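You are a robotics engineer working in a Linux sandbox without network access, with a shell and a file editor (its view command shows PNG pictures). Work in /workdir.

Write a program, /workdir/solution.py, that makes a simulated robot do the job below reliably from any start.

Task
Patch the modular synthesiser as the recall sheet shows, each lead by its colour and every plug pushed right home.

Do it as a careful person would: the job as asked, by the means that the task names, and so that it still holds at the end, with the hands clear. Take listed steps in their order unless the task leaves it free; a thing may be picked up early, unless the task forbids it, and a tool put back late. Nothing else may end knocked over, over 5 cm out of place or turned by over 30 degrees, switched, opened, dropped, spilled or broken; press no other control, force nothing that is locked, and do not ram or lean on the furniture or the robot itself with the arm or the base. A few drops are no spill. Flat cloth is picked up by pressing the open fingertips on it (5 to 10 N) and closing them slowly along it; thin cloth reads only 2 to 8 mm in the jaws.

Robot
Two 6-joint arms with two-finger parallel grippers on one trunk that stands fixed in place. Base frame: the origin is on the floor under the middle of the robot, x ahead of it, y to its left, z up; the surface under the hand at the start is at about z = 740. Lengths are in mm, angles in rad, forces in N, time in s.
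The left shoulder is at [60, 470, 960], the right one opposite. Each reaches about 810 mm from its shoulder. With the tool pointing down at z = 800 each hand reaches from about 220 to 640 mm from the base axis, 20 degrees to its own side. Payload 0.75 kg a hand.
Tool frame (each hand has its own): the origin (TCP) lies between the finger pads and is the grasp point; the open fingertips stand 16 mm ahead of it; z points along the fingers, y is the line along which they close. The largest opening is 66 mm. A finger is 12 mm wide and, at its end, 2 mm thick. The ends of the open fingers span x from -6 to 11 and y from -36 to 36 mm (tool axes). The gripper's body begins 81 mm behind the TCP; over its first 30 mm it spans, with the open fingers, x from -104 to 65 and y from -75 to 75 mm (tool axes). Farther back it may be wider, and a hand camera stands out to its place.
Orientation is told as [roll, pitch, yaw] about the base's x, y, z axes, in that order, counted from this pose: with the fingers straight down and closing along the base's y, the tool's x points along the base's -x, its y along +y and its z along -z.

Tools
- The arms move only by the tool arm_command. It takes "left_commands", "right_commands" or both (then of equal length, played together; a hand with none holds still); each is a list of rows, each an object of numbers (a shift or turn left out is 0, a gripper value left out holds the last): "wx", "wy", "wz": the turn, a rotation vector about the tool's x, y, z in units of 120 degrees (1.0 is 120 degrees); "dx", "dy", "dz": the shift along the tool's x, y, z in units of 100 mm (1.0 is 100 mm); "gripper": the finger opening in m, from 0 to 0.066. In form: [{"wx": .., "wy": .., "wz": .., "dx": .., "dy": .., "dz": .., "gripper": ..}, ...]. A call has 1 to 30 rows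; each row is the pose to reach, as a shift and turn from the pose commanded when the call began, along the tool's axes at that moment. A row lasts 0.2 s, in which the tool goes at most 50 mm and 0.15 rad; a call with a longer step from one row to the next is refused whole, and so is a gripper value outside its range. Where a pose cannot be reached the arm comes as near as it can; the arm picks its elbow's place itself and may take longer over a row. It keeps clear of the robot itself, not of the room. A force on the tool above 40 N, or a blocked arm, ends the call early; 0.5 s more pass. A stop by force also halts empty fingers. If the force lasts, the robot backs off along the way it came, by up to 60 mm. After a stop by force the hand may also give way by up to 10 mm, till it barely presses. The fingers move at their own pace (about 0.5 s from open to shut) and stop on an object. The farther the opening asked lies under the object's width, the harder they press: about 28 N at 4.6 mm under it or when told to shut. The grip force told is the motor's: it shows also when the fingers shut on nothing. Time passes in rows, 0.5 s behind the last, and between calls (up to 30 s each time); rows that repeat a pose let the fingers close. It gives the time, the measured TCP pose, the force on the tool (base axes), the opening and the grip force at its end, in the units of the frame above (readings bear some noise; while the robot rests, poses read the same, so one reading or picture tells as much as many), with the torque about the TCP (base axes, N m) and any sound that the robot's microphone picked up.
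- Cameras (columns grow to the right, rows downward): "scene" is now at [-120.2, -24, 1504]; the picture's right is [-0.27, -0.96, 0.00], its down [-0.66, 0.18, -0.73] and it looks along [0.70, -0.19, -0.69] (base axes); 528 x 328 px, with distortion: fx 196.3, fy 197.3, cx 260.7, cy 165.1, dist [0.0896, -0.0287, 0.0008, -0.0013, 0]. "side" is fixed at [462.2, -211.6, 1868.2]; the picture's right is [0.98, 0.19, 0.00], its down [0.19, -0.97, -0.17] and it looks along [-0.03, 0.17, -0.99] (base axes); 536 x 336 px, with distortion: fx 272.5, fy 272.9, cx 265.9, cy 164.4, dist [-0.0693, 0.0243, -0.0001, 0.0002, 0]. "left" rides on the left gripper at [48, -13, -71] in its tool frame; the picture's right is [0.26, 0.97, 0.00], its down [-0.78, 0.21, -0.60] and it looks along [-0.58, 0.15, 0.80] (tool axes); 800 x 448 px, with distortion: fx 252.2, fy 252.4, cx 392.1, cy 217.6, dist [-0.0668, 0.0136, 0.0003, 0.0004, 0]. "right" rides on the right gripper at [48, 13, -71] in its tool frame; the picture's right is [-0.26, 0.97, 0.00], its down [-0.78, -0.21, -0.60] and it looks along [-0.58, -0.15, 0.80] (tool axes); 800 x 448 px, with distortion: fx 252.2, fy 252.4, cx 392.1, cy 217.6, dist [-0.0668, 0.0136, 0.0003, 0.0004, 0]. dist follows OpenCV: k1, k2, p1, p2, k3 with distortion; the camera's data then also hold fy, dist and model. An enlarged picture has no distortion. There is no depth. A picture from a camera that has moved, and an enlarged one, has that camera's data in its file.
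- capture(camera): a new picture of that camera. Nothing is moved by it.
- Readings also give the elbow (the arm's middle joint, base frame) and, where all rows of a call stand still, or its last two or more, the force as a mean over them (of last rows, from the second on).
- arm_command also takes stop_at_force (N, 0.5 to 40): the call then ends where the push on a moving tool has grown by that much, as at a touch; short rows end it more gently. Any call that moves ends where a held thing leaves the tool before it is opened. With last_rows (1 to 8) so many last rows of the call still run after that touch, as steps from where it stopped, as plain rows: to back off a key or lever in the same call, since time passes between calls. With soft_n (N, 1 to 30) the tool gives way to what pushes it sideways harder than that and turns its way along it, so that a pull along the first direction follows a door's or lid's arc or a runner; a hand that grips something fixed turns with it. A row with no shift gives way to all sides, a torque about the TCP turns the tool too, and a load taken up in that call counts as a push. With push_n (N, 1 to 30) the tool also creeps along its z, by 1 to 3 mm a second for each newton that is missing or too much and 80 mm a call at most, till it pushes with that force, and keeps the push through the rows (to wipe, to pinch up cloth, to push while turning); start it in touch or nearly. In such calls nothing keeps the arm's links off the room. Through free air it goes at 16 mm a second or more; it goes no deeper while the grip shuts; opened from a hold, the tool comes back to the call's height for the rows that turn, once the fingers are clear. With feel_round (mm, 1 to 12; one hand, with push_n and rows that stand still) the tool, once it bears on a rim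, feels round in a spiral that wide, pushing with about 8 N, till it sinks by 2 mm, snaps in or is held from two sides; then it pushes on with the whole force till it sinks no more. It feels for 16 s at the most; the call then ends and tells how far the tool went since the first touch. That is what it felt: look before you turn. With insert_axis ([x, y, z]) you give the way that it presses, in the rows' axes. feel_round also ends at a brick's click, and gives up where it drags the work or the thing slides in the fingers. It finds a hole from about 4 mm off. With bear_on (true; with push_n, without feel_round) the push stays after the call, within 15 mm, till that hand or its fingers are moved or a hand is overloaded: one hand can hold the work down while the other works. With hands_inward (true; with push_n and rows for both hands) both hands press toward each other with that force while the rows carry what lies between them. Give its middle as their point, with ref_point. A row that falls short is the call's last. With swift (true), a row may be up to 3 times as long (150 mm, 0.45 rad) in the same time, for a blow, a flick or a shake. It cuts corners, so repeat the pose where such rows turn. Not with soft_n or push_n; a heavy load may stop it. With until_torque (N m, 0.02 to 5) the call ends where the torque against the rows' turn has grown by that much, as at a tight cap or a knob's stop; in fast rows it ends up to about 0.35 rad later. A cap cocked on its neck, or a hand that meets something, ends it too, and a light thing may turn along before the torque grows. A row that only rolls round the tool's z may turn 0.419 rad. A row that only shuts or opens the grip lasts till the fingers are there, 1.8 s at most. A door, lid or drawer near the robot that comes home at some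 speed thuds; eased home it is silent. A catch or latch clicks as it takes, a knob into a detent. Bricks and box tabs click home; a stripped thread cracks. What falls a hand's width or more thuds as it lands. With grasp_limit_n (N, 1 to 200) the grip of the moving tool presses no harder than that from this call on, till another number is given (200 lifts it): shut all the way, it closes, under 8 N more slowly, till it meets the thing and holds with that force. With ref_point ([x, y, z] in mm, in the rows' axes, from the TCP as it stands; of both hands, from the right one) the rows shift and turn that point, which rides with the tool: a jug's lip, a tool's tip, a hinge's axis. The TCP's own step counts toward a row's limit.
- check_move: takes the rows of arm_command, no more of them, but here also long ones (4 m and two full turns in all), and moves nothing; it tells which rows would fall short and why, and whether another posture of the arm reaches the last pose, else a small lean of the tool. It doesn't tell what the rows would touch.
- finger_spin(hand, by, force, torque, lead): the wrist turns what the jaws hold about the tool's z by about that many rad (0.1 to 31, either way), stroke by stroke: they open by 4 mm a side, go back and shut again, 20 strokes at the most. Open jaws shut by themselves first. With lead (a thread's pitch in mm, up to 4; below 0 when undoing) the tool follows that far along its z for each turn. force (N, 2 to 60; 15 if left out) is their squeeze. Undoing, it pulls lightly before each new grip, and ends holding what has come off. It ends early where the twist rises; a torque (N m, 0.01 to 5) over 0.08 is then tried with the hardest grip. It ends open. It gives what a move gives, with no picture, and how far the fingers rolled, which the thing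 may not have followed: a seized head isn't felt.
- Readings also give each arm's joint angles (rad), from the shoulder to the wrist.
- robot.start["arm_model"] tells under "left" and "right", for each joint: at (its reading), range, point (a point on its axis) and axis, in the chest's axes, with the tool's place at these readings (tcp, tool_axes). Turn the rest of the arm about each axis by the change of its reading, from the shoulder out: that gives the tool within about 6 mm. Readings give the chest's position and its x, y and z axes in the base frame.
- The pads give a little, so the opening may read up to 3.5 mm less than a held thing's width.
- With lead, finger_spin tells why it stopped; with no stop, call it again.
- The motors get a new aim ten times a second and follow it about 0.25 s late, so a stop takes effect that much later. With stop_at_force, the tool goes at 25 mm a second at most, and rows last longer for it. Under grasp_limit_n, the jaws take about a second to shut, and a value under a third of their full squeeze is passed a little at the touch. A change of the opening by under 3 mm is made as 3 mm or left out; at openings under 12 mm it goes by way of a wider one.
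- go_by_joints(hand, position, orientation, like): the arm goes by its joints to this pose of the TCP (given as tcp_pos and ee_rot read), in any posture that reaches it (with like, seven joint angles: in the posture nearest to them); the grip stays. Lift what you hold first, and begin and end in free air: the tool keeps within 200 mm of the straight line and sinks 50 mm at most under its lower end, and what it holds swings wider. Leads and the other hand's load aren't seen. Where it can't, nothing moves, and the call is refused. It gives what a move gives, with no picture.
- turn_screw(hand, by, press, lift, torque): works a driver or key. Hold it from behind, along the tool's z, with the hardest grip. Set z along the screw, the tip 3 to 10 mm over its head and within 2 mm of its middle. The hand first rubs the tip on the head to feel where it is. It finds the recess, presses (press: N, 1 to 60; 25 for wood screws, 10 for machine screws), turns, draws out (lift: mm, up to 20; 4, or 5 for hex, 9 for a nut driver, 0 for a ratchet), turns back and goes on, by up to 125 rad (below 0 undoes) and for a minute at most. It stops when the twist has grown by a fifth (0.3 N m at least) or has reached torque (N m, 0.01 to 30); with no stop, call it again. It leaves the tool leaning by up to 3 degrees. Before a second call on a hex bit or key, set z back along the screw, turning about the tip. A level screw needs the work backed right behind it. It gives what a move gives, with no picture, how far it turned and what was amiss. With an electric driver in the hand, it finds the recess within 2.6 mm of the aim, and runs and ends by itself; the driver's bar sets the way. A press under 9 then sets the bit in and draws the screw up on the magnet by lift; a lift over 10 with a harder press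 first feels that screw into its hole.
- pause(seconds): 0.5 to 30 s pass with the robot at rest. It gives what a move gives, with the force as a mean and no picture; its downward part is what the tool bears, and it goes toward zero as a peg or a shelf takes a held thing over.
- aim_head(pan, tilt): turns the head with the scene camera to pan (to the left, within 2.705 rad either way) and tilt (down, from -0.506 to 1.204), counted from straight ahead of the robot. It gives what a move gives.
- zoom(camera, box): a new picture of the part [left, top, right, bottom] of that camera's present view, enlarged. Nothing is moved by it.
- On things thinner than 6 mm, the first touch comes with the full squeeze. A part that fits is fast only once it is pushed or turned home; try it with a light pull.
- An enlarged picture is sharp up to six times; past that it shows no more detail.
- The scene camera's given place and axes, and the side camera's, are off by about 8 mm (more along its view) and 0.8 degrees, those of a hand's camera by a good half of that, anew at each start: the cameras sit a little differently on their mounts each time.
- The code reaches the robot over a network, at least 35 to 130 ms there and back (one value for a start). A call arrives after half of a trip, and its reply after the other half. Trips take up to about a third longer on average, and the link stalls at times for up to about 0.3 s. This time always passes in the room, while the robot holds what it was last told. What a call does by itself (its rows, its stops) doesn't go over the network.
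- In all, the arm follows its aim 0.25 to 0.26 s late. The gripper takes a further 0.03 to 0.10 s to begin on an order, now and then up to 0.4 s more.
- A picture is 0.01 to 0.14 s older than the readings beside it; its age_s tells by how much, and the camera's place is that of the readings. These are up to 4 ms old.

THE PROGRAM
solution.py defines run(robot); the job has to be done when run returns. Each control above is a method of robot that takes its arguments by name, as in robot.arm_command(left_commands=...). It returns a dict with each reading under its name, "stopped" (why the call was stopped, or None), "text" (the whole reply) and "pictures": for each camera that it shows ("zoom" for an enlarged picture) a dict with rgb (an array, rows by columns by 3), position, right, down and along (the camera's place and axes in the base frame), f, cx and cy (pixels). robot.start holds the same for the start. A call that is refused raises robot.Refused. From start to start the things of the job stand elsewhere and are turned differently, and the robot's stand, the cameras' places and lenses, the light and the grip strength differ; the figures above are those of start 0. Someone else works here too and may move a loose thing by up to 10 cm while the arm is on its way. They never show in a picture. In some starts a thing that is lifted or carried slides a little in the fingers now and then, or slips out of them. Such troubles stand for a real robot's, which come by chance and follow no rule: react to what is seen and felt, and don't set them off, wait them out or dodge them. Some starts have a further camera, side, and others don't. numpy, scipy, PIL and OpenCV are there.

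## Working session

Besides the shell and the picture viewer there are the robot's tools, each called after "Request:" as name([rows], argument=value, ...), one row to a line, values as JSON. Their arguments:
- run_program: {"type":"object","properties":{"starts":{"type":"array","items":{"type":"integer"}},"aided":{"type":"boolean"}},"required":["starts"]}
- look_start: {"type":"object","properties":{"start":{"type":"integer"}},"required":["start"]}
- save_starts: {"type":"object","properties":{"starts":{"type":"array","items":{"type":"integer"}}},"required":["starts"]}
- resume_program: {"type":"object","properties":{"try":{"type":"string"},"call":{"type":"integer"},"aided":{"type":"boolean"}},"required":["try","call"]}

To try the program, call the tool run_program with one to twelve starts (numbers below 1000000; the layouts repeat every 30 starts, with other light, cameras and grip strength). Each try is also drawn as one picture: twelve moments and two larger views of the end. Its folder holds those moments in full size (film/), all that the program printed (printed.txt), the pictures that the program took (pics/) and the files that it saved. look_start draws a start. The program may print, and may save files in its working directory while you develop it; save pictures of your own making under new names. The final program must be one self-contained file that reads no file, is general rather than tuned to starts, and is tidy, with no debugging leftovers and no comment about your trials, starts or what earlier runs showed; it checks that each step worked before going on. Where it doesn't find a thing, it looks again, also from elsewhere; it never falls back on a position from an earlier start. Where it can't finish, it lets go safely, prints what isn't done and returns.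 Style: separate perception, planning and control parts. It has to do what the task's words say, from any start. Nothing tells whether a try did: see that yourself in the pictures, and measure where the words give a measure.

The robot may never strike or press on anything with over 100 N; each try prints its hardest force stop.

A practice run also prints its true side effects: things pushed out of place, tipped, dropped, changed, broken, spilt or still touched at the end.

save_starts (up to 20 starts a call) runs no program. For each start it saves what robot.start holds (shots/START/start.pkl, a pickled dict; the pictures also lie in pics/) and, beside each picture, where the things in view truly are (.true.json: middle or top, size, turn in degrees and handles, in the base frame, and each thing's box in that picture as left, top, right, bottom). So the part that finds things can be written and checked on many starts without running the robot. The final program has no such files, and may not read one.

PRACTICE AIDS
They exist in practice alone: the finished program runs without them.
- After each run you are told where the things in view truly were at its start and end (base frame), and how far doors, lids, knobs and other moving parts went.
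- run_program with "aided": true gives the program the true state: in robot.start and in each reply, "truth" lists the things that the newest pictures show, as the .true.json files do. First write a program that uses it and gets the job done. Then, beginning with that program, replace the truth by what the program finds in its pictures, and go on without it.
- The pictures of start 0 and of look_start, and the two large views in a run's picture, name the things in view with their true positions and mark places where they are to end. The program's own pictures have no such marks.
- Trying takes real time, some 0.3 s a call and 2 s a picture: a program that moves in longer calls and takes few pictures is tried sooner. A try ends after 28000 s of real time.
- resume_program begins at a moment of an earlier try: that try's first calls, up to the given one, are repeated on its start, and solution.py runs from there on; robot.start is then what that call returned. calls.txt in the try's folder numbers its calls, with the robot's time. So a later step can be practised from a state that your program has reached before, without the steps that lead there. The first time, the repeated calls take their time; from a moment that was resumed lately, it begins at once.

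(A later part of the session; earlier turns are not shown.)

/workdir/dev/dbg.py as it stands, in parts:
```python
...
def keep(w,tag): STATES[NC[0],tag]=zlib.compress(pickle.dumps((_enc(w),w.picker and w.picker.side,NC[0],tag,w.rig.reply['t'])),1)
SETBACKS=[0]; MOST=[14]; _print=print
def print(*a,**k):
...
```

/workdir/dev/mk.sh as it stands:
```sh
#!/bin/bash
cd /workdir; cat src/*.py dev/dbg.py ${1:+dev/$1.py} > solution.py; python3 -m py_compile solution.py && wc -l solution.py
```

```bash
cd /workdir; sed -n 240,276p src/o_hands.py; cat src/p_job.py
```

```text
        self.rest(taker)
        for _ in range(260):
            axis = unit(self.rng.normal(size=3) + [-0.8, 0.0, 0.0])
            if seated is None:
                place = self.rng.uniform([300.0, -110.0, 1270.0], [460.0, 110.0, 1420.0])
                cost = (1420.0 - place[2]) / 100 + 2.0 * max(axis[2] + 0.2, 0.0)
            else:
                place = seated.tip + self.rng.uniform([-150.0, -200.0, 210.0], [90.0, 200.0, 330.0])
                cost = squeeze(slack(Plug(place - 45.0 * axis, axis), seated), 15.0, 60.0)
            plug, grip = Plug(place - 45.0 * axis, axis), grips[self.rng.integers(len(grips))]
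            if cost < np.inf:
                gives = [(strain(giver.model, joints) + 0.15 * distance(joints, giver.joints), joints, tool)
                         for joints, tool in carries(giver.model, giver.held, plug, 20)]
                takes = [(strain(taker.model, joints) + (0.0 if seated else wrong_side(taker.model, tool, grip)), joints, tool)
                         for joints, tool in carries(taker.model, grip, plug, 20)]
                options += [(cost + give[0] + take[0] + max(give[2][:3, 2] @ take[2][:3, 2], 0.0), give[1], take[2], grip)
                            for give in gives for take in takes if abs(give[2][:3, 1] @ take[2][:3, 1]) < 0.9
                            or give[2][:3, 2] @ take[2][:3, 2] < 0]

        def crush(give, tool, grip):
            way, body = self.way_in(taker, tool, OPENING), giver.balls(give)
            away = giver.model.posture(backed(giver.model.true_pose(give), 60.0), 0.1)
            if way < 10.0 or away is None or np.abs(away - give).max() > 0.6:
                return np.inf
            bare = arm_balls(giver.model, give, giver.gap)
            bodies = [arm_balls(taker.model, taker.model.posture(backed(tool, length)), OPENING) for length in (0, 50, STAND_OFF)]
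            cable = (cable_balls(giver.plug(give), seated) if seated else dangling_balls(giver.plug(give)))[2:]
            take, others = taker.model.posture(tool), [seated] * 14
            return (winding(giver.model, giver.held, giver.joints, give, others)
                    + winding(taker.model, grip, take, take if onward is None else onward, others)
                    + squeeze(min(way, self.room.clearance(body), self.room.clearance(giver.balls(away))), 10.0, 60.0)
                    + squeeze(min(apart(bare, balls) for balls in bodies), 3.0, 10.0)
                    + squeeze(min(apart(bare[FINGERS:], balls[FINGERS:]) for balls in bodies), 15.0, 50.0)
                    + squeeze(min(apart(cable, balls) for balls in (bare, *bodies)), -100.0, 15.0) * 20)

        give, tool, grip = self.choose(options, crush, f"pass the {self.lead} plug on")
        note("handover", giver.plug(give).at(45.0), giver.plug(give).axis)
# --------------------------------------------------------------------------------------------------
# The job: lead by lead
# --------------------------------------------------------------------------------------------------

PIN_GRIPS = [gripped(PIN_SPOT, slant, 7.0) for slant in (-70, -90, -110)]
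MOST_STEPS = 30  # with one lead; it takes about five if all goes well
DOUBTFUL, PROUD = 5.0, 6.5  # heights above its jack at which a plug's barrel is looked at again, and pushed again
MOST_ROUNDS = 5  # of patching and inspecting


class Patcher(Handler):
    """The whole job: read the sheet, patch lead by lead, and inspect the result."""

    def __init__(self, robot):
        super().__init__(robot)
        self.planner = self.picker = None
        self.stock, self.steps = {}, collections.Counter()
        self.lifted, self.snagged = set(), set()  # leads that have been picked up, and those that were held back then
        self.proud = set()  # jacks whose plugs were seen to stand too high

    def replan(self):
        self.planner = Planner([hand.model for hand in self.hands], self.room, self.patch, self.tried_entries)

    def prepare(self):
        self.calibrate_arms()
        self.calibrate_head()
        self.patch = self.read_patch()
        self.replan()

    def open_leads(self):
        return [colour for colour in self.patch if self.steps[colour] < MOST_STEPS
                and (len(self.room.jacks_of(colour)) < 2 or self.to_redo(colour))]

    def to_redo(self, colour):
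        """The jacks in which a lead's plug sits without having snapped home."""
        return [jack for jack in self.room.jacks_of(colour) if jack in self.loose and self.tries(jack) < MOST_ENTRIES]

    def take_stock(self, side, thorough):
        self.rest(self.other(self.rig.hands[side]))
        self.stock[side] = self.survey(side, self.open_leads(), thorough)
        note("lying", side, {colour: [plug.at(45.0).round().astype(int).tolist() for plug in plugs] for colour, plugs in self.stock[side].plugs.items()},
             {colour: round(float(self.stock[side].hindrance(colour)), 1) for colour in self.stock[side].plugs})

    def pinched(self, stock, colour):
        """Whether a lead is likely to be caught under the synthesiser; less speaks for that once it has resisted."""
        return any(self.room.runs_under_case(plug, 30.0 if colour in self.snagged else -6.0) for plug in stock.plugs[colour])

    def choose_lead(self):
        """Settles which lead comes next, and which hand picks it up; tells whether there is one."""
        if begun := [colour for colour in self.open_leads() if self.room.jacks_of(colour)]:
            self.lead = begun[0]
            return True
        pickers = {}
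        for thorough in (False, True):
            if len(pickers) < len(self.open_leads()):
                for side in SIDES:
                    if thorough or side not in self.stock:
                        self.take_stock(side, thorough)
                pickers = {colour: SIDES[number] for number in self.rng.permutation(2)
                           for colour in self.stock[SIDES[number]].plugs if colour in self.open_leads()}
        if pickers:
            delays = {colour: 0.3 * self.steps[colour] - 4.0 * (colour in self.lifted) + self.stock[side].hindrance(colour)
                      - 1.5 * self.pinched(self.stock[side], colour) for colour, side in pickers.items()}
            self.lead = self.planner.next_lead(self.room.seated, pickers, delays)
            self.picker = self.rig.hands[pickers[self.lead]]
        return bool(pickers)

    def plan(self, settled):
        """The cost and the steps (hand, jack) that finish the lead, with these hands among its pushers."""
        cost, steps = self.planner.lead_plan(self.lead, set(self.room.seated), self.picker.side, [hand.side for hand in settled])
        return cost, [(self.rig.hands[side], jack) for side, jack in steps]

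    def hand_for(self, jack):
        """The hand that gets best at the plug in a jack."""
        return min(self.hands, key=lambda hand: self.planner.entry_cost(hand.side, jack, set(self.room.seated) - {jack}))

    def pick_lead(self):
        """Picks the lead up by a pin if the other hand is to push that plug, else by a barrel."""
        stock = self.stock.pop(self.picker.side)
        plugs = stock.plugs[self.lead]
        costs = {PIN_SPOT: self.plan([self.other(self.picker)])[0], BARREL_SPOT: self.plan([self.picker])[0] + 0.3}
        spots = [(cost - min(costs.values()), plug, spot) for plug in plugs for spot, cost in costs.items()]
        if pinched := self.pinched(stock, self.lead):
            spots = [(distance(self.room.foot_of_case(plug), self.picker.model.shoulder) / 20, plug, BARREL_SPOT) for plug in plugs]
        self.rest(self.other(self.picker))
        variety = min(self.steps[self.lead] - 1.0, 6.0)
        self.pick(self.picker, [(cost + 3.0 * stock.clutter(self.lead, plug, spot) + variety * self.rng.random(), plug, spot)
                                for cost, plug, spot in spots])
        self.lifted.add(self.lead)
        self.lift_off(self.picker, pinched)

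    def lift_off(self, hand, pinched):
        """Raises the lead that has just been gripped, or puts it back if it is held down."""
        grip, over_desk = hand.held, hand.line_to(shifted(hand.pose, 20.0 * UP))[-1]
        try:
            self.raise_plug(hand, 20.0 if pinched else 110.0)
            (self.hoist if pinched else self.lift)(hand)
        except Stopped:
            self.snagged.add(self.lead)
            if hand.gap > 2.0:
                with attempt():
                    self.travel({hand: over_desk}, 120.0)
            self.let_go(hand)
            raise
        with attempt():
            self.check_panel()
        self.replan()
        if pinched and not self.still_holds(hand, grip):
            self.release(hand)
            raise Setback(f"the {self.lead} plug has turned in the fingers")

    def still_holds(self, hand, grip):
        """Whether the plug plainly shows where the fingers gripped it."""
        with attempt():
            return self.check_grip(hand) > 0.7 and grip_is(hand.held, grip)
        return False

    def advance(self):
        """The next step with the lead, from how it is held and seated now."""
        holders, seated = self.holders(), self.room.jacks_of(self.lead)
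        steps = self.plan([self.other(hand) if by_pin(hand.held) else hand for hand in holders])[1]
        pushers = {hand for hand, _ in steps}
        ready = [(hand, jack) for hand, jack in steps if hand in holders and fit_to_push(hand.held)
                 and any(entries(hand.model, self.room, jack, hand.held))]
        note("plan", self.lead, [(hand.side, jack) for hand, jack in steps])
        if not holders and not seated:
            self.pick_lead()
        elif not holders:
            jack = (self.to_redo(self.lead) + seated)[0]
            self.unplug(self.hand_for(jack), jack)
        elif ready and (seated or len(holders) == 2):
            self.insert(*ready[0])
        elif len(holders) == 2:
            self.let_go(min(holders, key=lambda hand: by_pin(hand.held)))
        else:
            holder, taker = holders[0], self.other(holders[0])
            if not seated and taker in pushers and (fit_to_push if holder in pushers else by_pin)(holder.held):
                self.rest(taker)
                self.hang(holder)
                self.check_grip(holder)
                self.take(taker, next(jack for hand, jack in steps if hand is taker))
            else:
                self.hand_over(holder, [PUSH_GRIP] if by_pin(holder.held) else PIN_GRIPS)

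    def release(self, hand):
        """Frees a hand; a lead that nothing else holds is laid down first."""
        if hand.gap > 2.0 and self.holders() == [hand] and not self.seated_end():
            with attempt():
                self.rest(self.other(hand))
                self.lay_down(hand)
        with attempt():
            self.let_go(hand)

    def ways_out(self, hand):
        """Moves that may get an empty hand clear: out of a loop to one side after another, or straight back or up."""
        yield lambda: None
        if self.among_cables(hand, hand.joints):
            ahead = math.atan2(hand.pose[1, 2], hand.pose[0, 2])
            plugs = [self.room.jack(jack) for jack in self.room.jacks_of(self.lead) or self.room.seated]
            away = np.copysign(1.0, (hand.pose[:3, 3] - np.mean(plugs, axis=0)) @ heading(ahead + np.pi / 2))
            for angle in (90, -90, 180, 45, 135, -135, -45, 90, -90):
                yield functools.partial(self.slip_out, hand, ahead + away * deg(angle))
        yield lambda: self.let_go(hand, max(hand.gap, 24.0))
        yield lambda: self.glide(hand, shifted(hand.pose, 60.0 * UP))
        yield lambda: self.glide(hand, shifted(hand.pose, 120.0 * UP), 30.0)

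    def clear_away(self, hand):
        """Takes an empty hand back to its rest, by one way out or another."""
        for move in self.ways_out(hand):
            with attempt():
                move()
                self.rest(hand)
                return

    def recover(self):
        """After a setback: sees what the hands still hold, and takes the empty ones out of the way."""
        for hand in self.holders():
            try:
                self.check_grip(hand)
            except Setback as setback:
                print("setback:", setback)
                self.release(hand)
        for hand in self.hands:
            if hand.held is None and distance(hand.joints, self.rest_posture(hand)) > 0.1:
                with attempt():
                    self.let_go(hand, max(hand.gap, 24.0))
                self.clear_away(hand)
        with attempt():
            self.check_panel()
        self.replan()

    def free_hands(self):
        for hand in sorted(self.holders(), key=lambda hand: hand.pose[2, 3]):
            self.release(hand)
        with attempt():
            self.rest(*self.hands)
        for hand in self.hands:
            self.clear_away(hand)

    def patch_lead(self):
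        """Works on the chosen lead till it is patched, or back on the desk."""
        setbacks = 0
        while self.lead in self.open_leads():
            self.steps[self.lead] += 1
            try:
                self.advance()
            except Setback as setback:
                print("setback:", setback)
                snapshot(self, "setback")
                setbacks += 1
                for hand in self.hands:
                    self.failed_poses[hand.side, self.lead].append(hand.pose)
                self.recover()
                if not self.seated_end() and (setbacks > 5 or not self.holders()):
                    self.stock.clear()
                    break
        self.free_hands()
        snapshot(self, self.lead)

    def inspect(self):
        """Looks at the plugs from several sides; notes which stand proud, and which jacks are empty after all."""
        heights, empty = {jack: [] for jack in self.room.seated}, collections.Counter()
        for azimuth, hand in itertools.product((20.0, 60.0, -10.0), self.hands):
            doubtful = [jack for jack in heights if np.median(heights[jack] or np.inf) > DOUBTFUL]
            if not doubtful:
                break
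            with attempt():
                self.rest(self.other(hand))
                self.go_look(hand, np.array([self.room.jack(jack) + 20.0 * UP for jack in doubtful]),
                             hand.model.sign * (azimuth + np.array([-8, 0, 8])), (25, 35, 45), range(-45, 46, 15), (230, 280, 330))
                self.check_panel(hand, 4.0)
                for jack in doubtful:
                    mouth = self.room.jack(jack)
                    if in_sight(hand.model, hand.pose, mouth + 20.0 * UP):
                        if plug := self.see_standing(hand, self.room.seated[jack], mouth):
                            heights[jack].append(plug.at(PIN_LENGTH)[2] - mouth[2])
                        else:
                            empty[jack] += self.looks_empty(hand, jack)
        note("inspected", {jack: np.round(found, 1).tolist() for jack, found in heights.items()}, dict(empty))
        self.proud = {jack for jack in heights if np.median(heights[jack] or 0.0) > PROUD}
        for jack in heights:
            if empty[jack] and not heights[jack]:
                self.room.set_seated(jack, None)

    def undone(self):
        """What is still to do, in words."""
        if not self.patch:
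            return ["the patch is not known, so no lead is plugged in"]
        return [f"the {colour} plug is not home in {JACK_NAMES[jack]}" for colour, jacks in self.patch.items()
                for jack in jacks if jack not in self.room.seated or jack in self.proud | self.loose]

    def work(self):
        for _ in range(MOST_ROUNDS):
            with attempt():
                if not self.patch:
                    self.prepare()
                while self.choose_lead():
                    self.patch_lead()
                for jack in self.proud & set(self.room.seated):
                    self.lead = self.room.seated[jack]
                    with attempt():
                        self.reseat(self.hand_for(jack), jack)
                self.inspect()
                if not self.undone():
                    return
            self.stock.clear()
            self.free_hands()


def run(robot):
    patcher = Patcher(robot)
    try:
        patcher.work()
    finally:
        patcher.free_hands()
        print("\n".join(f"not done: {item}" for item in patcher.undone()) or "The synthesiser is patched.")
```

```bash
cd /workdir; cat src/m_rig.py src/n_job.py
```

```text
# --------------------------------------------------------------------------------------------------
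# Control: the hands
# --------------------------------------------------------------------------------------------------

ROW_TIME, ROW_SHIFT, ROW_TURN, ROW_JOINT, MOST_ROWS = 0.2, 44.0, 0.135, 0.2, 30
TUG = 8.0  # in N; a careful move ends where the force has grown so much
FRICTION_BAND = np.array([4.5, 12.5, 7.0, 4.0, 3.0, 4.0]) / 1000  # how far a joint trails its aim, either way


class Setback(Exception):
    """A step did not work; the job goes on from what is seen next."""


class Stopped(Setback):
    """Something held an arm back on its way, or took what it held."""


@contextlib.contextmanager
def attempt():
    """Runs a step that may fail without ending the job."""
    try:
        yield
    except Setback as setback:
        print("setback:", setback)


class Hand:
    """The latest readings of one arm, and the joint angles that its motors aim at."""

    def __init__(self, side, start):
        self.side = side
        self.model = ArmModel(side, start)
        self.take(start)
        self.forget_aim()
        self.held = None
        self.tint = np.ones(3, np.float32)

    def take(self, reply):
        self.joints = np.delete(np.array(reply[f"{self.side}_joint angles"], float), 2)
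        self.read = told_pose(reply, self.side)
        self.gap = reply[f"{self.side}_finger_gap"]
        self.force = np.array(reply.get(f"{self.side}_mean force") or reply[f"{self.side}_contact_force"], float)

    @property
    def pose(self):
        return self.read @ inverse(self.model.read_pose(self.joints)) @ self.model.true_pose(self.joints)

    def plug(self, joints=None):
        """Where the held plug is, now or in another posture."""
        return self.held.moved(self.pose if joints is None else self.model.true_pose(joints))

    def held_back(self):
        """Whether more pulls on the hand than its joints' friction and a lead's weight account for."""
        return np.linalg.norm(self.force) > 14.0

    def sag(self, joints):
        """How far the arm's weight takes its joints from their aim."""
        elbow, wrist, tool = self.model.chain(joints)
        out = [(point - self.model.shoulder) @ heading(self.model.sign * joints[0]) for point in (elbow, wrist, tool[:3, 3])]
        return np.array([0.0, 2e-5 * (out[1] + out[2]), 1.3e-5 * (out[1] + out[2] - 2 * out[0]), 0.0, 0.003, 0.0])

    def offset(self):
        """How far the joints rest from their aim, friction aside."""
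        return self.joints - self.aim - self.trail

    def aims_along(self, path, offset=None):
        """The aims that draw the joints along a path against their weight and friction."""
        aims, trail, last = [], self.trail, self.joints
        for joints in path:
            trail = np.clip(trail - 20.0 * np.sign(joints - last) * np.maximum(np.abs(joints - last) - 0.0006, 0.0),
                            -FRICTION_BAND, FRICTION_BAND)
            aims.append(joints - trail - (self.sag(joints) if offset is None else offset))
            last = joints
        return aims

    def aim_at(self, aim):
        self.trail = np.clip(self.trail - (aim - self.aim), -FRICTION_BAND, FRICTION_BAND)
        self.aim = aim

    def forget_aim(self):
        """Takes it that the joints rest where their weight alone leaves them."""
        self.aim, self.trail = self.joints - self.sag(self.joints), np.zeros(6)

    def step_to(self, aim):
        return inverse(self.model.read_pose(self.aim)) @ self.model.read_pose(aim)

    def line_to(self, target):
        """The postures along a straight line from here to a true pose."""
        path = self.model.line(self.joints, self.model.true_pose(self.joints) @ inverse(self.pose) @ target)
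        if path is None:
            raise Setback(f"the {self.side} hand can't reach {target[:3, 3].round()}")
        return path

    def balls(self, joints=None, gap=None):
        return arm_balls(self.model, self.joints if joints is None else joints, self.gap if gap is None else gap,
                         NO_BALLS if self.held is None else plug_balls(self.held))


class Rig:
    """Motions of the two hands, and their cameras."""

    def __init__(self, robot):
        self.robot = robot
        self.hands = {side: Hand(side, robot.start) for side in SIDES}
        self.head = View(robot.start["pictures"]["scene"])
        self.reply, self.snaps = robot.start, 0
        self.caution = 1  # so many times slower the arms move; it grows each time that they run into something

    def call(self, name, **arguments):
        try:
            reply = getattr(self.robot, name)(**arguments)
        except self.robot.Refused as refusal:
            raise Setback(f"{name} was refused: {refusal}") from refusal
        self.snaps += "snap" in reply["text"].partition("heard:")[2]
        if "left_tcp_pos" in reply:
            self.reply = reply
            for hand in self.hands.values():
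                hand.take(reply)
        return reply

    def pause(self, seconds):
        self.call("pause", seconds=seconds)

    def look(self, hand, points=None, margin=8.0):
        """A picture from the hand's camera, enlarged round some points if they are given."""
        if points is None:
            reply = self.call("capture", camera=hand.side)
        else:
            reply = self.call("zoom", camera=hand.side, box=hand.model.lens.zoom_box(hand.pose @ hand.model.mount, points, margin))
        view = View(next(iter(reply["pictures"].values())))
        view.rgb /= hand.tint
        view.joints, view.told_mount = hand.joints, inverse(hand.read) @ view.told
        view.camera = hand.model.true_camera(view.told, view.joints)
        hand.read = view.told @ inverse(hand.model.told_mount)
        return view

    def look_from_head(self, points, margin):
        """A picture from the scene camera, enlarged round some points."""
        return View(self.call("zoom", camera="scene", box=self.head.zoom_box(self.head.told, points, margin))["pictures"]["zoom"])

    def command(self, steps, gap=None, **options):
        """Runs each hand's list of steps (poses in its tool frame) as one call; tells whether they ran to their end."""
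        rows = {f"{hand.side}_commands": [command_row(step, gap) for step in path] for hand, path in steps.items()}
        reply = self.call("arm_command", **rows, **options)
        return not reply["stopped"] and "out of reach" not in reply["text"]

    def play(self, aims, gap=None, **options):
        """Runs each hand's list of aims as one call."""
        went_on = self.command({hand: [hand.step_to(aim) for aim in path] for hand, path in aims.items()}, gap, **options)
        for hand, path in aims.items():
            for aim in path:
                hand.aim_at(aim)
            if not went_on:
                hand.forget_aim()
        self.caution = min(self.caution + ("passed its limit" in (self.reply["stopped"] or "")), 4)
        return went_on

    def grip(self, hand, gap, rows=2):
        self.play({hand: [hand.aim] * rows}, gap)

    def bear(self, hand, direction, force, rows=10, twist=0.0):
        """Pushes the held plug along a direction with a force, giving way to the sides; it may be twisted to and fro."""
        axis, middle = hand.pose[:3, :3].T @ direction, hand.held.at(BARREL_SPOT)
        steps = [pose(place=middle) @ pose(turn(angle * axis)) @ pose(place=-middle)
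                 for angle in twist * np.sin(2 * np.pi * np.minimum(np.arange(1, rows + 1) / 8, 1.0)).round(6)]
        went_on = self.command({hand: steps}, push_n=force, insert_axis=list(map(float, axis)), soft_n=2)
        hand.forget_aim()
        hand.aim_at(hand.aims_along(hand.line_to(shifted(hand.pose, 2.0 * direction)))[-1])
        return went_on

    def follow(self, paths, speed=200.0, gap=None, easing=3, **options):
        """Moves the hands together along lists of postures; tells whether they got to the end."""
        for hand in paths:
            if np.any(np.abs(hand.joints - hand.sag(hand.joints) - hand.aim) > 3 * FRICTION_BAND):
                hand.aim = hand.joints - hand.sag(hand.joints) - hand.trail
        aims = {hand: np.array([hand.aim] + hand.aims_along(path)) for hand, path in paths.items()}
        return all(self.play(call, gap, **options) for call in timetable(aims, speed, easing, self.caution))

    def feel_along(self, paths, gap=None):
        """Follows paths slowly; if something tugs at a hand, goes back till that has eased. Tells whether they got to the end."""
        paths = {hand: np.vstack([hand.joints, path]) for hand, path in paths.items()}
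        if self.follow({hand: path[1:] for hand, path in paths.items()}, 100.0, gap, 2, stop_at_force=TUG):
            return True
        if self.reply["stopped"]:
            reached = np.argmin(sum(distance(path, hand.joints) for hand, path in paths.items()))
            behind = np.max([[distance(hand.model.true_pose(joints)[:3, 3], hand.pose[:3, 3]) for joints in path[:reached + 1]]
                             for hand, path in paths.items()], axis=0)
            stop, first = self.reply["stopped"], max(np.flatnonzero(behind > 60.0), default=0)
            note("tug", [(hand.side, hand.pose[:3, 3], hand.force) for hand in paths])
            self.follow({hand: path[first:reached + 1][::-1] for hand, path in paths.items()}, 60.0)
            raise Stopped(f"something holds a hand back ({stop})")
        return False

    def ease(self, hand, targets, speed=60.0, offset=None):
        """Short moves through some poses, reckoned from how far the joints rest from their aim in free air."""
        path = hand.line_to(targets[0]) + [hand.line_to(target)[-1] for target in targets[1:]]
        aims = np.array([hand.aim] + hand.aims_along(path, hand.offset() if offset is None else offset))
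        return all(self.play(call) for call in timetable({hand: aims}, speed, 2))


def command_row(step, gap):
    values = np.r_[turn_vector(step[:3, :3]) / deg(120), step[:3, 3] / 100]
    row = dict(zip(("wx", "wy", "wz", "dx", "dy", "dz"), map(float, values)))
    return row if gap is None else dict(row, gripper=gap / 1000)


def timetable(aims, speed, easing, caution=1):
    """Cuts equally long paths of aims into calls of rows; each call speeds up and slows down over so many rows."""
    def rows_needed(hand, path):
        poses = [hand.model.read_pose(joints) for joints in path]
        shifts, turns = np.array([gap_between(a, b) for a, b in zip(poses, poses[1:])]).T
        return np.max([shifts / min(speed * ROW_TIME, ROW_SHIFT), turns / ROW_TURN,
                       np.abs(np.diff(path, axis=0)).max(axis=1) / ROW_JOINT], axis=0)

    marks = caution * np.r_[0.0, np.cumsum(np.max([rows_needed(*item) for item in aims.items()], axis=0) + 1e-6)]
    calls = math.ceil(marks[-1] / (MOST_ROWS - easing))
    for first, last in itertools.pairwise(np.linspace(0.0, marks[-1], calls + 1)):
        places = np.linspace(first, last, math.ceil(last - first) + 1)[1:]
        places = np.r_[np.full(easing - 1, first), places, np.full(easing, last)]
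        yield {hand: list(np.array([np.convolve(np.interp(places, marks, joint), np.ones(easing) / easing, "valid")
                                    for joint in path.T]).T) for hand, path in aims.items()}


# --------------------------------------------------------------------------------------------------
# The job: moving about and taking stock
# --------------------------------------------------------------------------------------------------

@dataclass
class Stock:
    """The leads on one side of the desk: their plugs, their outlines in each picture, and how they cover each other."""
    plugs: dict = field(default_factory=dict)
    marks: list = field(default_factory=list)
    covers: collections.Counter = field(default_factory=collections.Counter)

    def add(self, colour, plug):
        if all(distance(plug.at(45.0), other.at(45.0)) > 12.0 for other in self.plugs.get(colour, ())):
            self.plugs.setdefault(colour, []).append(plug)

    def clutter(self, colour, plug, spot):
        return max(clutter(marks, colour, plug, spot) for marks in self.marks)

    def hindrance(self, colour):
        """The cost of taking a lead now: for others that lie across it, or where it would be gripped."""
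        return (sum(3.0 * ramp(self.covers[colour, other] - self.covers[other, colour], 3.0, 10.0) for other in self.plugs)
                + 1.5 * min(self.clutter(colour, plug, PIN_SPOT) for plug in self.plugs[colour]))


class Workplace:
    """The rig in its room: free moves that keep clear of everything, and the first look round."""

    def __init__(self, robot):
        self.rig, self.room, self.rng = Rig(robot), Room(), np.random.default_rng(1)
        self.hands = list(self.rig.hands.values())
        self.face, self.head_error, self.patch = None, None, {}
        self.lead = None  # the colour of the lead that is being worked on

    def other(self, hand):
        return self.hands[1 - self.hands.index(hand)]

    def holders(self):
        return [hand for hand in self.hands if hand.held is not None]

    def seated_end(self):
        return next(map(self.room.plug_in, self.room.jacks_of(self.lead)), None)

    def cable_gaps(self, postures, lenience=0.0):
        """How far the cable in hand stays from the arms, from looping round them and from being taut, in these postures."""
        holders, joints = self.holders(), {hand: postures.get(hand, hand.joints) for hand in self.hands}
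        if not holders:
            return []
        first, second, *_ = [hand.plug(joints[hand]) for hand in holders] + [self.seated_end()]
        cable = cable_balls(first, second) if second else dangling_balls(first)
        gaps = [max(apart(cable, arm_balls(hand.model, joints[hand], hand.gap)[FINGERS * (hand in holders):]), -5.0) + CABLE_GIVE
                for hand in self.hands]
        gaps += [0.5 * leeway(hand.model.true_pose(joints[hand]), hand.held, other) - 5.0
                 for hand, other in zip(holders, (second, first))]
        if len(holders) == 2:
            gaps.append(30.0 - 0.3 * looseness(first, second))
        return [gap + lenience for gap in gaps] + ([slack(first, second)] if second else [])

    def clearance(self, postures):
        """The least gap with some hands in these postures, and the rest where they are."""
        bodies = {hand: hand.balls(postures.get(hand)) for hand in self.hands}
        return min(apart(*bodies.values()), *(self.room.clearance(bodies[hand]) for hand in postures))

    def among_cables(self, hand, joints):
        """Whether a cable that is fast at both ends could lie on the hand in this posture."""
        spans = [[self.room.plug_in(jack) for jack in self.room.jacks_of(colour)] for colour in self.patch]
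        spans += [[self.seated_end(), holder.plug()] for holder in self.holders() if holder is not hand and self.seated_end()]
        balls = hand.balls(joints)
        return any((sum(distance(balls[:, :3], plug.at(PLUG_LENGTH)) - balls[:, 3] for plug in span)).min() < CABLE_LENGTH + 50.0
                   for span in spans if len(span) == 2)

    def move(self, paths, speed=120.0, gap=None, easing=3):
        """Follows paths, feeling the way as long as a hand is among the cables; tells whether they got to the end."""
        wary = max(len(list(itertools.takewhile(functools.partial(self.among_cables, hand), path))) for hand, path in paths.items())
        near, far = ({hand: path[part] for hand, path in paths.items() if len(path[part])} for part in (slice(wary), slice(wary, None)))
        return (not near or self.rig.feel_along(near, gap)) and (not far or self.rig.follow(far, speed, gap, easing))

    def travel(self, goals, speed=220.0, gap=None, easing=3):
        """Takes the hands through free air to these postures."""
        def split(joints):
            return dict(zip(goals, joints.reshape(-1, 6)))

        for lenience in (0.0, 4.0, 12.0):
            path = find_route(np.concatenate([hand.joints for hand in goals]), np.concatenate(list(goals.values())),
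                              lambda joints: [self.clearance(split(joints)), *self.cable_gaps(split(joints), lenience)],
                              lambda joints: all(hand.model.margin(part) > 0.08 for hand, part in split(joints).items()),
                              self.rng)
            if path is not None:
                if self.move(dict(zip(goals, np.split(path, len(goals), axis=1))), speed, gap, easing):
                    return
                if self.rig.reply["stopped"]:
                    raise Stopped(f"a free move was cut short ({self.rig.reply['stopped']})")
        raise Setback("no clear way was found")

    def rest_posture(self, hand):
        place = np.array([330.0, -hand.model.sign * 430.0, 1060.0])
        return hand.model.posture(pose(tool_axes(bearing(hand.model, place), 0.2, 0.0), place))

    def rest(self, *hands):
        goals = {hand: self.rest_posture(hand) for hand in hands}
        if any(np.abs(joints - hand.joints).max() > 0.05 for hand, joints in goals.items()):
            self.travel(goals)

    def go_look(self, hand, points, azimuths=range(-90, 91, 30), tilts=(0, 15), rolls=range(-90, 91, 15),
                reaches=(330, 380)):
        """Goes where the hand's camera shows most of the points."""
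        def merit(joints):
            shown = in_sight(hand.model, hand.model.true_pose(joints), points).mean()
            return 10 * shown + min(self.clearance({hand: joints}), 50.0) / 10 - 0.3 * distance(joints, hand.joints)

        postures = [joints for joints in outlooks(hand.model, points.mean(axis=0), azimuths, tilts, rolls, reaches)
                    if self.clearance({hand: joints}) > 20.0]
        if not postures:
            raise Setback(f"the {hand.side} hand can't look at {points.mean(axis=0).round()}")
        self.travel({hand: max(postures, key=merit)})

    def find_panel(self):
        """The panel's rough frame, from the first picture that shows enough of its jacks."""
        for x, y in ((400, -20), (330, -120), (470, 80), (470, -120), (330, 80), (560, -20), (400, 220), (400, -260)):
            hand = self.rig.hands["left" if y > 0 else "right"]
            with attempt():
                self.rest(self.other(hand))
                self.go_look(hand, JACKS + [x, y, PANEL_Z])
                view = self.rig.look(hand)
                if (sighting := sight_panel(view)) and len(sighting.jacks) >= 11:
                    frame = view.camera @ inverse(sighting.camera_on_panel)
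                    return pose(turn_z(math.atan2(frame[1, 0], frame[0, 0])), [*frame[:2, 3], PANEL_Z])
        raise Setback("the synthesiser was not found")

    def calibrate_arms(self):
        """Looks at the panel from differing postures, to learn how both arms truly stand and where the panel is."""
        self.room.set_panel(self.find_panel())
        jacks, sightings = apply(self.room.panel, JACKS), {side: [] for side in SIDES}
        for hand in self.hands[::-1]:
            self.rest(self.other(hand))
            azimuths = hand.model.sign * np.arange(5, 96, 15)
            postures = [joints for joints in outlooks(hand.model, jacks.mean(axis=0), azimuths, (0, 15, 30, 45),
                                                      range(-135, 136, 15), (200, 250, 310))
                        if in_sight(hand.model, hand.model.true_pose(joints), jacks).sum() >= 14
                        and self.clearance({hand: joints}) > 50.0]
            for joints in diverse(postures, 6, hand.joints) + postures[::len(postures) // 6 + 1]:
                with attempt():
                    self.travel({hand: joints}, gap=66.0)
                    self.rig.pause(0.5)
                    sightings[hand.side] += filter(None, [sight_panel(self.rig.look(hand))])
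                if len(sightings[hand.side]) == 6:
                    break
        arms = {hand.side: hand.model for hand in self.hands}
        for _ in range(2):
            if min(map(len, sightings.values())) < 4:
                raise Setback("the panel was seen too seldom to calibrate the arms")
            for side, arm in arms.items():
                arm.told_mount = mean_pose([sighting.view.told_mount for sighting in sightings[side]])
            panel, misfits = calibrate(arms, sightings)
            fitting = iter(misfits < 3.0)
            sightings = {side: [sighting for sighting in sightings[side] if next(fitting)] for side in arms}
        note("panel", panel[:3, 3], np.degrees(np.arctan2(panel[1, 0], panel[0, 0])), misfits.max())
        self.room.set_panel(panel)
        self.face = PanelFace(sum(sightings.values(), []))
        for hand in self.hands:
            hand.tint = grey_tint(sightings[hand.side])

    def read_patch(self):
        """Each lead's two jacks, from the recall sheet."""
        corners = np.array([(x, y, 0.0) for x in (-70.0, 70.0) for y in (-230.0, 230.0)])
        for hand, across in itertools.product(self.hands, (0.0, 110.0, -110.0)):
            with attempt():
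                self.rest(self.other(hand))
                self.go_look(hand, apply(expected_sheet(self.room.panel), corners + [0.0, across, 0.0]),
                             hand.model.sign * np.array([0, 10, 20]), (45, 55, 65), range(-30, 31, 15), (380, 440))
                for points in (apply(expected_sheet(self.room.panel), corners * 1.25 + [0.0, across, 0.0]), None):
                    if reading := read_sheet(self.rig.look(hand, points), self.room.panel):
                        self.room.set_sheet(reading[0])
                        return reading[1]
        raise Setback("the recall sheet could not be read")

    def survey(self, side, colours, thorough):
        """What lies on one side of the desk, of the leads of these colours; if thorough, on and round the synthesiser too."""
        hand, stock = self.rig.hands[side], Stock()
        middle, half = np.array([480.0, -hand.model.sign * 300.0]), (290.0, 380.0)
        patches = [(x, middle[1] * 1.1, 250.0) for x in (400.0, 590.0)]
        if thorough:
            x, y = self.room.panel[:2, 3]
            patches += [(x + dx, y - hand.model.sign * dy, 130.0) for dx, dy in ((110, 100), (-90, 100), (-90, 260), (0, 0))]
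        for x, y, width in patches:
            points = np.array([(x + dx, y + dy, TABLE_Z) for dx in (-110, 0, 110) for dy in (-width, 0, width)])
            with attempt():
                self.go_look(hand, points, reaches=(380, 430))
                view = self.rig.look(hand, points)
                view.blank(self.room.sheet, *SHEET_HALF_SIZE)
                levels = [([*middle, TABLE_Z], half)] + thorough * [(self.room.panel[:3, 3], (130.0, 200.0))]
                for colour, level in itertools.product(colours, levels):
                    for plug in lying_plugs(view, colour, *level):
                        if -8.0 < self.room.clearance(plug_balls(plug), ("stand", "plugs")) < 4.0:
                            stock.add(colour, plug)
                view.blank(self.room.panel, 110.0, 180.0)
                marks, covers = lead_marks(view, stock.plugs, middle, half)
                stock.marks.append(marks)
                stock.covers |= covers
        return stock

    def panel_from_head(self):
        view = self.rig.look_from_head(apply(self.room.panel, JACKS), 140.0)
        view.camera = self.head_error @ view.told
        return self.face.find(view, self.room.panel)

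    def calibrate_head(self):
        """Learns how far off the scene camera sees the panel, so that it can keep watch on it."""
        self.rest(*self.hands)
        self.head_error = np.eye(4)
        seen = self.panel_from_head()
        self.head_error = None if seen is None else self.room.panel @ inverse(seen)

    def check_panel(self, hand=None, within=9.0):
        """The panel as a hand's camera shows it, or else the scene camera; a shifted one is noted and breaks off the step."""
        def check(panel, within):
            if panel is not None and distance(apply(panel, JACKS), apply(self.room.panel, JACKS)).mean() > within:
                self.room.set_panel(panel)
                raise Setback("the synthesiser has been shifted")
            return panel

        from_head = None if self.head_error is None else check(self.panel_from_head(), 9.0)
        from_hand = None if hand is None else check(self.face.find(self.rig.look(hand), self.room.panel), within)
        return from_head if from_hand is None else from_hand
```

```bash
cd /workdir; sed -i 's/MOST=\[14\]/MOST=[40]/' dev/dbg.py; dev/mk.sh; cat dev/mock.py | head -60; timeout 500 python3 dev/mock.py 0 4 2>&1 | tail -25
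```

```text
2686 solution.py
import sys,traceback; exec(open('/workdir/dev/load.py').read())
VERB='v' in sys.argv
note=(lambda *a:print('   ',*a)) if VERB else (lambda *a:None)
snapshot=lambda *a:None
PATCH=dict(yellow=[0,2],white=[1,6],blue=[3,13],green=[4,10],red=[7,9],purple=[11,12])
class Rb:
    start=start(0); Refused=KeyError
class MRig(Rig):
    t=0; n=0
    def play(self,aims,gap=None,**o):
        for h,path in aims.items():
            for a in path: h.aim_at(a)
            h.joints=h.goal if getattr(h,'goal',None) is not None else h.joints; h.read=h.model.read_pose(h.joints)
            if gap is not None: h.gap=gap
        self.t+=0.5+0.2*len(path); self.n+=1
        return True
    def follow(self,paths,*aa,**kk):
        for h,p in paths.items(): h.goal=p[-1]
        w=self.w; H=w.holders()
        if H and any(h in H for h in paths):
            n=len(next(iter(paths.values()))); lee=[]; loose=[0]
            for k in range(n):
                J={h:(paths[h][k] if h in paths else h.joints) for h in H}; a,b,*_=[h.plug(J[h]) for h in H]+[w.seated_end()]
                if len(H)==2 and distance(a.tip,b.tip)<5: break
                lee+=[leeway(h.model.true_pose(J[h]),h.held,o) for h,o in zip(H,(b,a))]
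                if len(H)==2: loose.append(345-distance(a.at(74.),b.at(74.)))
            if lee and min(lee[4:] or [99])<35: print([h.side[0]+('p' if by_pin(h.held) else 'b') for h in H],np.round(lee).astype(int).reshape(-1,len(H)).T[:,::max(1,n//12)].tolist())
            if lee and min(lee[4:] or [99])<35: w.trace.append('(L%d %s)'%(min(lee),sys._getframe(2).f_code.co_name[:6]+'.'+sys._getframe(3).f_code.co_name[:6]))
            if max(loose)>125: w.trace.append('(s%d)'%max(loose))
        return super().follow(paths,*aa,**kk)
    def ease(self,h,target,*a,**k):
        h.goal=h.line_to(target[-1])[-1]; return super().ease(h,target,*a,**k)
    def pause(self,s): pass
    def bear(self,*a,**k): return True
class M(Patcher):
    def __init__(self,seed):
        super().__init__(Rb); self.rig=MRig(Rb); self.hands=list(self.rig.hands.values()); self.r=r=np.random.default_rng(seed); self.trace=[]; self.rig.w=self
        for h in self.hands: h.model.set_errors(r.normal(size=18)*ArmModel.ERROR_SPREAD*0.7)
        self.P=pose(turn_z(deg(r.uniform(-10,10))),[r.uniform(280,495),r.uniform(-135,85),800])
        self.desk={}
        for k,c in enumerate(('blue','yellow','red','green','white','purple')):
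            y=self.P[1,3]+(1 if k<3 else -1)*(240+90*(k%3)); y=np.clip(y,-570,420); a=heading(deg(180+r.uniform(-25,25))); x=r.uniform(400,620)
            self.desk[c]=[Plug(np.array([x,y+d,747.]),a) for d in (-22,22)]
    def calibrate_arms(self): self.room.set_panel(self.P)
    def read_patch(self): self.room.set_sheet(expected_sheet(self.P)); return PATCH
    def survey(self,side,colours,thorough):
        h=self.rig.hands[side]
        for x in (400.,590.): self.go_look(h,np.array([(x+dx,-h.model.sign*y,TABLE_Z) for dx in (-110,0,110) for y in (80,330,580)]),reaches=(380,430))
        return Stock({c:self.desk[c] for c in colours if (c in('blue','yellow','red'))==(side=='left')},[{}])
    def see(self,h,g,d): return g
    def see_still(self,h,g,d):
        a=unit(UP+self.r.normal(size=3)*0.15); return Plug(g.at(45.)-45*a+self.r.normal(size=3)*12,a)
    def check_grip(self,h,*a,**k):
        h.gap=4.9 if by_pin(h.held) else 12.5
    def check_panel(self,*a): pass
    def calibrate_head(self): pass
    def see_jack(self,h,j): return self.room.jack(j)
    def see_standing(self,h,c,m): return Plug(m-PIN_LENGTH*UP,UP)
    def find_hole(self,h,m): self.settle(h,realigned(h.pose,h.held,Plug(m-PIN_LENGTH*UP,UP)))
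    def press(self,h,m): self.trace.append(h.side[0].upper()); return True
0 [471.  70.]  y:htLhL g:tLhL w:tLhL r:tRhR p:htLR b:ht[hold the 3.49]LR 12 606s cpu 53
setback: the right hand can't reach [ 250.   88. 1072.]
1 [ 379. -121.]  g:htLR y:tRhR w:htRL r:!tRhR b:tRhR p:htLR 12 631s cpu 60
2 [408.  55.]  y:htLR g:tLhL w:tLhL r:tRhR b:htLR p:htLR 12 585s cpu 46
Traceback (most recent call last):
  File "/workdir/src/p_job.py", line 127, in advance
    self.pick_lead()
    ~~~~~~~~~~~~~~^^
  File "/workdir/src/p_job.py", line 90, in pick_lead
    self.lift_off(self.picker, pinched)
    ~~~~~~~~~~~~~^^^^^^^^^^^^^^^^^^^^^^
  File "/workdir/src/p_job.py", line 108, in lift_off
    if pinched and not self.still_holds(hand, grip):
                       ~~~~~~~~~~~~~~~~^^^^^^^^^^^^
  File "/workdir/src/p_job.py", line 115, in still_holds
    return self.check_grip(hand) > 0.7 and grip_is(hand.held, grip)
           ^^^^^^^^^^^^^^^^^^^^^^^^^^^
TypeError: '>' not supported between instances of 'NoneType' and 'float'
3 [435. -87.]  g:htLR y:tRhR w:htRL b: 6 327s cpu 21
```

```bash
cd /workdir; sed -i 's/        h.gap=4.9 if by_pin(h.held) else 12.5$/        h.gap=4.9 if by_pin(h.held) else 12.5; return 1.0/' dev/mock.py; sed -n 60,100p dev/mock.py; cat src/l_plan.py
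```

```text
    def press(self,h,m): self.trace.append(h.side[0].upper()); return True
    def draw_out(self,h,j): self.glide(h,shifted(h.pose,(PANEL_Z+OVER_JACK-h.plug().tip[2])*UP))
    def patch_lead(self): self.trace.append(' '+self.lead[0]+':'); super().patch_lead()
    def hand_over(self,*a): super().hand_over(*a); self.trace.append('h')
    def take(self,*a): super().take(*a); self.trace.append('t')
    def choose(self,o,f,what):
        global note
        keep=note; note=lambda s:self.trace.append('[%s %s]'%(what[:8],s[9:])) if float(s[9:])>3.0 and what[:4]!="pick" else None
        try: return super().choose(o,f,what)
        finally: note=keep
    def recover(self): self.trace.append('!'); super().recover()
if __name__=='__main__':
  for seed in range(int(sys.argv[1]),int(sys.argv[2])):
    m=M(seed); t=time.time()
    try: m.work()
    except Exception: traceback.print_exc(limit=-4)
    print(seed,m.P[:2,3].round(),''.join(m.trace),len(m.room.seated),f'{m.rig.t:.0f}s cpu {time.time()-t:.0f}',flush=True)
# --------------------------------------------------------------------------------------------------
# Planning: where to look from
# --------------------------------------------------------------------------------------------------

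SIGHT = unit([-0.17, 0.0, 1.0])  # the middle of what the fingers leave free of a hand camera's view, in tool axes


def bearing(model, point):
    """The azimuth of a point from the arm's shoulder."""
    return math.atan2(point[1] - model.shoulder[1], point[0] - model.shoulder[0])


def in_sight(model, tool, points):
    """Which points the hand's camera shows, clear of the fingers."""
    rays = apply(inverse(tool), points) - model.mount[:3, 3]
    pixels = model.lens.project(points, tool @ model.mount)
    return (rays[..., 0] > -0.46 * rays[..., 2]) & np.all((pixels > 12) & (pixels < model.lens.size - 12), axis=-1)


def outlooks(model, target, azimuths, tilts, rolls, reaches):
    """Postures that look at the target, by the tool's azimuth, tilt and roll (degrees) and the camera's distance."""
    for azimuth, tilt, roll, reach in itertools.product(azimuths, tilts, rolls, reaches):
        axes = tool_axes(*deg([azimuth, tilt, roll]))
        joints = model.posture(pose(axes, target - axes @ (SIGHT * reach + model.mount[:3, 3])), 0.15)
        if joints is not None:
            yield joints


def diverse(postures, count, start):
    """Some of the postures that differ much from each other, in an order that is short to travel."""
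    postures = np.array(postures)
    weights, chosen, tour = np.array([3.0, 2.0, 2.0, 1.0, 1.5, 0.7]), [], [start]
    for _ in range(min(count, len(postures))):
        known = np.array(chosen or [postures.mean(axis=0)])
        chosen.append(postures[np.argmax(cdist(postures * weights, known * weights).min(axis=1))])
    while chosen:
        tour.append(chosen.pop(int(np.argmin(np.abs(np.array(chosen) - tour[-1]).max(axis=1)))))
    return tour[1:]


# --------------------------------------------------------------------------------------------------
# Planning: grips, and the way into a jack
# --------------------------------------------------------------------------------------------------

def gripped(along, slant, depth=5.0):
    """A plug in the tool frame: held so far from its tip, and pointing so many degrees off the fingers."""
    axis = -np.array([math.sin(deg(slant)), 0.0, math.cos(deg(slant))])
    return Plug(depth * UP - along * axis, axis)


def desk_grip(along, slant):
    """A grip on a lying plug, as deep as the desk lets the fingers go."""
    return gripped(along, slant, 9.0 + 14.0 * math.cos(deg(slant)) ** 2)


PIN_SPOT, BARREL_SPOT = 14.0, 51.0
PUSH_GRIP = gripped(BARREL_SPOT, 51.0)  # slanted, so that the hand stays above the panel while the plug is upright
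OVER_JACK, NEAR_JACK = 95.0, 16.0  # heights of the pin's tip on its way down


def tools_round(held, plug, step=10):
    """The tool poses, all round a plug's axis, that bring a plug in the tool frame onto it."""
    outer, inner = basis(plug.axis), basis(held.axis).T
    for spin in range(0, 360, step):
        axes = outer @ turn_z(deg(spin)) @ inner
        yield pose(axes, plug.tip - axes @ held.tip)


def realigned(tool, held, plug):
    """The pose nearest to this one that brings a plug in the tool frame onto another."""
    axes = turn_onto(tool[:3, :3] @ held.axis, plug.axis) @ tool[:3, :3]
    return pose(axes, plug.tip - axes @ held.tip)


def backed(tool, length):
    return shifted(tool, -length * tool[:3, 2])


def raised(home, height):
    """Where a hand holds a plug with its tip so high above the jack in which it would be home."""
    return shifted(home, (PIN_LENGTH + height) * UP)


def withdrawn(home):
    """Where a hand waits clear of the plug that it has seated."""
    return shifted(backed(home, 45.0), 100.0 * UP)


def strain(model, joints):
    """How awkward a posture is: about 0 with room to all sides, 1 or more near a limit."""
    return (3.0 * max(0.45 - model.margin(joints), 0.0)) ** 2 + 0.06 * (joints[3] ** 2 + (joints[3] + joints[5]) ** 2)


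def entries(model, room, jack, held=PUSH_GRIP):
    """The tool poses from which this arm can seat a plug in a jack, each with its strain and its body."""
    for tool in tools_round(held, room.plug_in(jack), 4):
        stops = tool, raised(tool, OVER_JACK), raised(tool, NEAR_JACK), withdrawn(tool), backed(tool, 50.0)
        postures = [model.posture(stop) for stop in stops]
        if all(joints is not None for joints in postures) and np.abs(np.diff(postures, axis=0)).max() < 1.0:
            balls = arm_balls(model, postures[0], 24.0)
            if room.clearance(balls[FINGER_END:], ("plugs",)) > 2.0:
                yield tool, max(strain(model, joints) for joints in postures), balls


def crowding(gap):
    return (np.maximum(14.0 - gap, 0.0) / 7.0) ** 2


def brushing(gap):
    return (np.clip(20.0 - gap, 0.0, 40.0) / 25.0) ** 2


def slack(first, second):
    """How much cable is to spare between two plugs, once it has room to bend."""
    return CABLE_LENGTH - 60.0 - distance(first.at(PLUG_LENGTH + 30.0), second.at(PLUG_LENGTH + 30.0))


def looseness(first, second):
    """How much more cable hangs between two held plugs than is safe from looping round a hand."""
    return max(CABLE_LENGTH - 95.0 - distance(first.at(PLUG_LENGTH), second.at(PLUG_LENGTH)), 0.0)


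def leeway(tool, held, other):
    """How far a lead's other plug (None if it dangles) is from passing behind the hand, and so winding the cable round it."""
    way = apply(inverse(tool), (other or hanging_plug(held.moved(tool))).at(PLUG_LENGTH)) - held.at(PLUG_LENGTH)
    ahead = way @ unit(UP - held.axis * held.axis[2]) + 0.35 * max(way @ held.axis, 0.0)
    return math.hypot(max(ahead, 0.0), way[1])


def winding(model, held, start, goal, others):
    """The cost of a move for its want of leeway, with the lead's other plug going through some places meanwhile."""
    tools = map(model.true_pose, np.linspace(start, goal, len(others)))
    return 6.0 * ramp(min(leeway(tool, held, other) for tool, other in zip(tools, others)), 75.0, 20.0) ** 2


def draping(home, other):
    """The cost of seating a plug with its lead's other one behind the hand: the cable would lie over the gripper, and catch on it."""
    return 5.0 * ramp(angle_between(-home[:3, 2] * [1, 1, 0], (other.tip - home[:3, 3]) * [1, 1, 0]), deg(82), deg(55))


def wrong_side(model, tool, held):
    """The cost of letting a cable dangle on the side of the hand that will face away from the lead's other plug."""
    return 3.0 * ramp(model.sign * tool[2, 1], 0.0, 0.5) * fit_to_push(held)


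def carries(model, held, plug, step=15):
    """The postures that bring a plug in the tool frame onto another, each with its tool pose."""
    for tool in tools_round(held, plug, step):
        if (joints := model.posture(tool, 0.12)) is not None:
            yield joints, tool


def cheapest(options, further_cost, limit=400):
    """The best of some (cost, ...) tuples, given a further cost that takes longer to work out."""
    best, least = None, np.inf
    for option in sorted(options, key=lambda option: option[0])[:limit]:
        if option[0] >= least:
            break
        if (cost := option[0] + further_cost(*option[1:])) < least:
            best, least = option[1:], cost
    note(f"chose at {least:.2f}")
    return best


def squeeze(gap, least, wanted):
    """The cost of a gap: nothing if it is as wide as wanted, and too much under the least."""
    return np.inf if gap < least else 2.0 * (max(wanted - gap, 0.0) / (wanted - least)) ** 2


def grip_slant(held):
    return np.degrees(math.atan2(-held.axis[0], -held.axis[2]))


def grip_depth(held):
    return held.at(grip_spot(held))[2]


def by_pin(held):
    return grip_spot(held) < PIN_LENGTH


def pin_hidden(held):
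    """Whether a finger stands between the hand's camera and the pin."""
    return not by_pin(held) and -110.0 < grip_slant(held) < 0.0


def grip_is(held, grip):
    """Whether a plug sits in the fingers about as meant."""
    return (abs(grip_slant(held) - grip_slant(grip)) < 9.0 and abs(grip_spot(held) - grip_spot(grip)) < 7.0
            and -6.0 < grip_depth(held) < max(grip_depth(grip) + 4.0, 12.5))


def fit_to_push(held):
    return grip_is(held, PUSH_GRIP)


def clutter(marks, colour, plug, spot):
    """How much of any cable or other plug lies where the fingers would close on this spot of a plug, from 0 to 1."""
    count = 0
    for lead, points in marks.items():
        along, across = (points - plug.at(spot)) @ plug.axis, np.abs((points - plug.tip) @ unit(np.cross(UP, plug.axis)))
        count += np.sum((np.abs(along) < 13.0) & (across < 17.0) & (across > (10.5 if lead == colour else 5.0)))
    return ramp(count, 2.0, 14.0)


def next_probe(misses, view_line):
    """Where a hole is likeliest, from its seen place, after the pin has met the rim at some offsets."""
    steps = np.arange(-6.0, 6.1, 0.25)
    grid = np.stack(np.meshgrid(steps, steps, indexing="ij"), axis=-1)
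    belief = np.exp(-0.5 * ((grid @ view_line / 1.8) ** 2 + (grid @ [-view_line[1], view_line[0]] / 0.9) ** 2))
    for miss in misses:
        belief *= 0.03 + ramp(distance(grid, miss), 0.8, 2.2)
    return np.r_[grid.reshape(-1, 2)[np.argmax(ndimage.gaussian_filter(belief, 3.0))], 0.0]


# --------------------------------------------------------------------------------------------------
# Planning: the order of the leads, and which arm seats which plug
# --------------------------------------------------------------------------------------------------

class Planner:
    """Weighs every order by how awkward the arms' postures are, and how near they pass what is already seated."""

    PASSING = (0.0, 0.25, 0.6)  # by the number of plugs seated by the arm that picks the lead up

    def __init__(self, models, room, patch, tried):
        self.patch, self.ways, self.tried = patch, {}, tried
        self.mates = {jack: mate for pair in patch.values() for jack, mate in itertools.permutations(pair)}
        plugs = {jack: room.seated_balls([jack]) for jack in self.mates}
        cables = {colour: cable_balls(*map(room.plug_in, pair)) for colour, pair in patch.items()}
        for model, jack in itertools.product(models, self.mates):
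            if ways := list(entries(model, room, jack)):
                costs = {name: cost(np.array([apart(body, balls) for _, _, body in ways]))
                         for things, cost in ((plugs, crowding), (cables, brushing)) for name, balls in things.items()}
                drapes = np.array([draping(tool, room.plug_in(self.mates[jack])) for tool, _, _ in ways])
                self.ways[model.side, jack] = np.array([way[1] for way in ways]), drapes, costs

    def entry_cost(self, side, jack, seated):
        if (side, jack) not in self.ways:
            return 1000.0
        strains, drapes, costs = self.ways[side, jack]
        cables = sum(costs[colour] for colour, pair in self.patch.items() if seated.issuperset(pair))
        plugs = np.max([0 * strains] + [costs[other] for other in seated], axis=0)
        return (strains + drapes * (self.mates[jack] in seated) + plugs + cables).min() + 0.5 * len(self.tried[side, jack])

    def lead_plan(self, colour, seated, picker, pushers=()):
        """The cost and the steps (side, jack) that finish one lead; some of its plugs' pushers may be settled."""
        plans = []
        for jacks in itertools.permutations(set(self.patch[colour]) - seated):
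            for sides in itertools.product(SIDES, repeat=len(jacks)):
                if not collections.Counter(pushers) - collections.Counter(sides):
                    cost = sum(self.entry_cost(side, jack, seated | set(jacks[:number]))
                               for number, (side, jack) in enumerate(zip(sides, jacks)))
                    plans.append((cost + self.PASSING[sides.count(picker)], list(zip(sides, jacks))))
        return min(plans)

    def next_lead(self, seated, pickers, delays):
        """The lead to go on with; pickers tells the open leads' sides, delays the cost of taking one of them now."""
        def cost_from(colour, seated, rest):
            return self.lead_plan(colour, seated, pickers[colour])[0] + least(seated.union(self.patch[colour]), rest - {colour})

        @functools.lru_cache(maxsize=None)
        def least(seated, rest):
            return min((cost_from(colour, seated, rest) for colour in rest), default=0.0)

        return min(pickers, key=lambda colour: cost_from(colour, frozenset(seated), frozenset(pickers)) + delays[colour])
```

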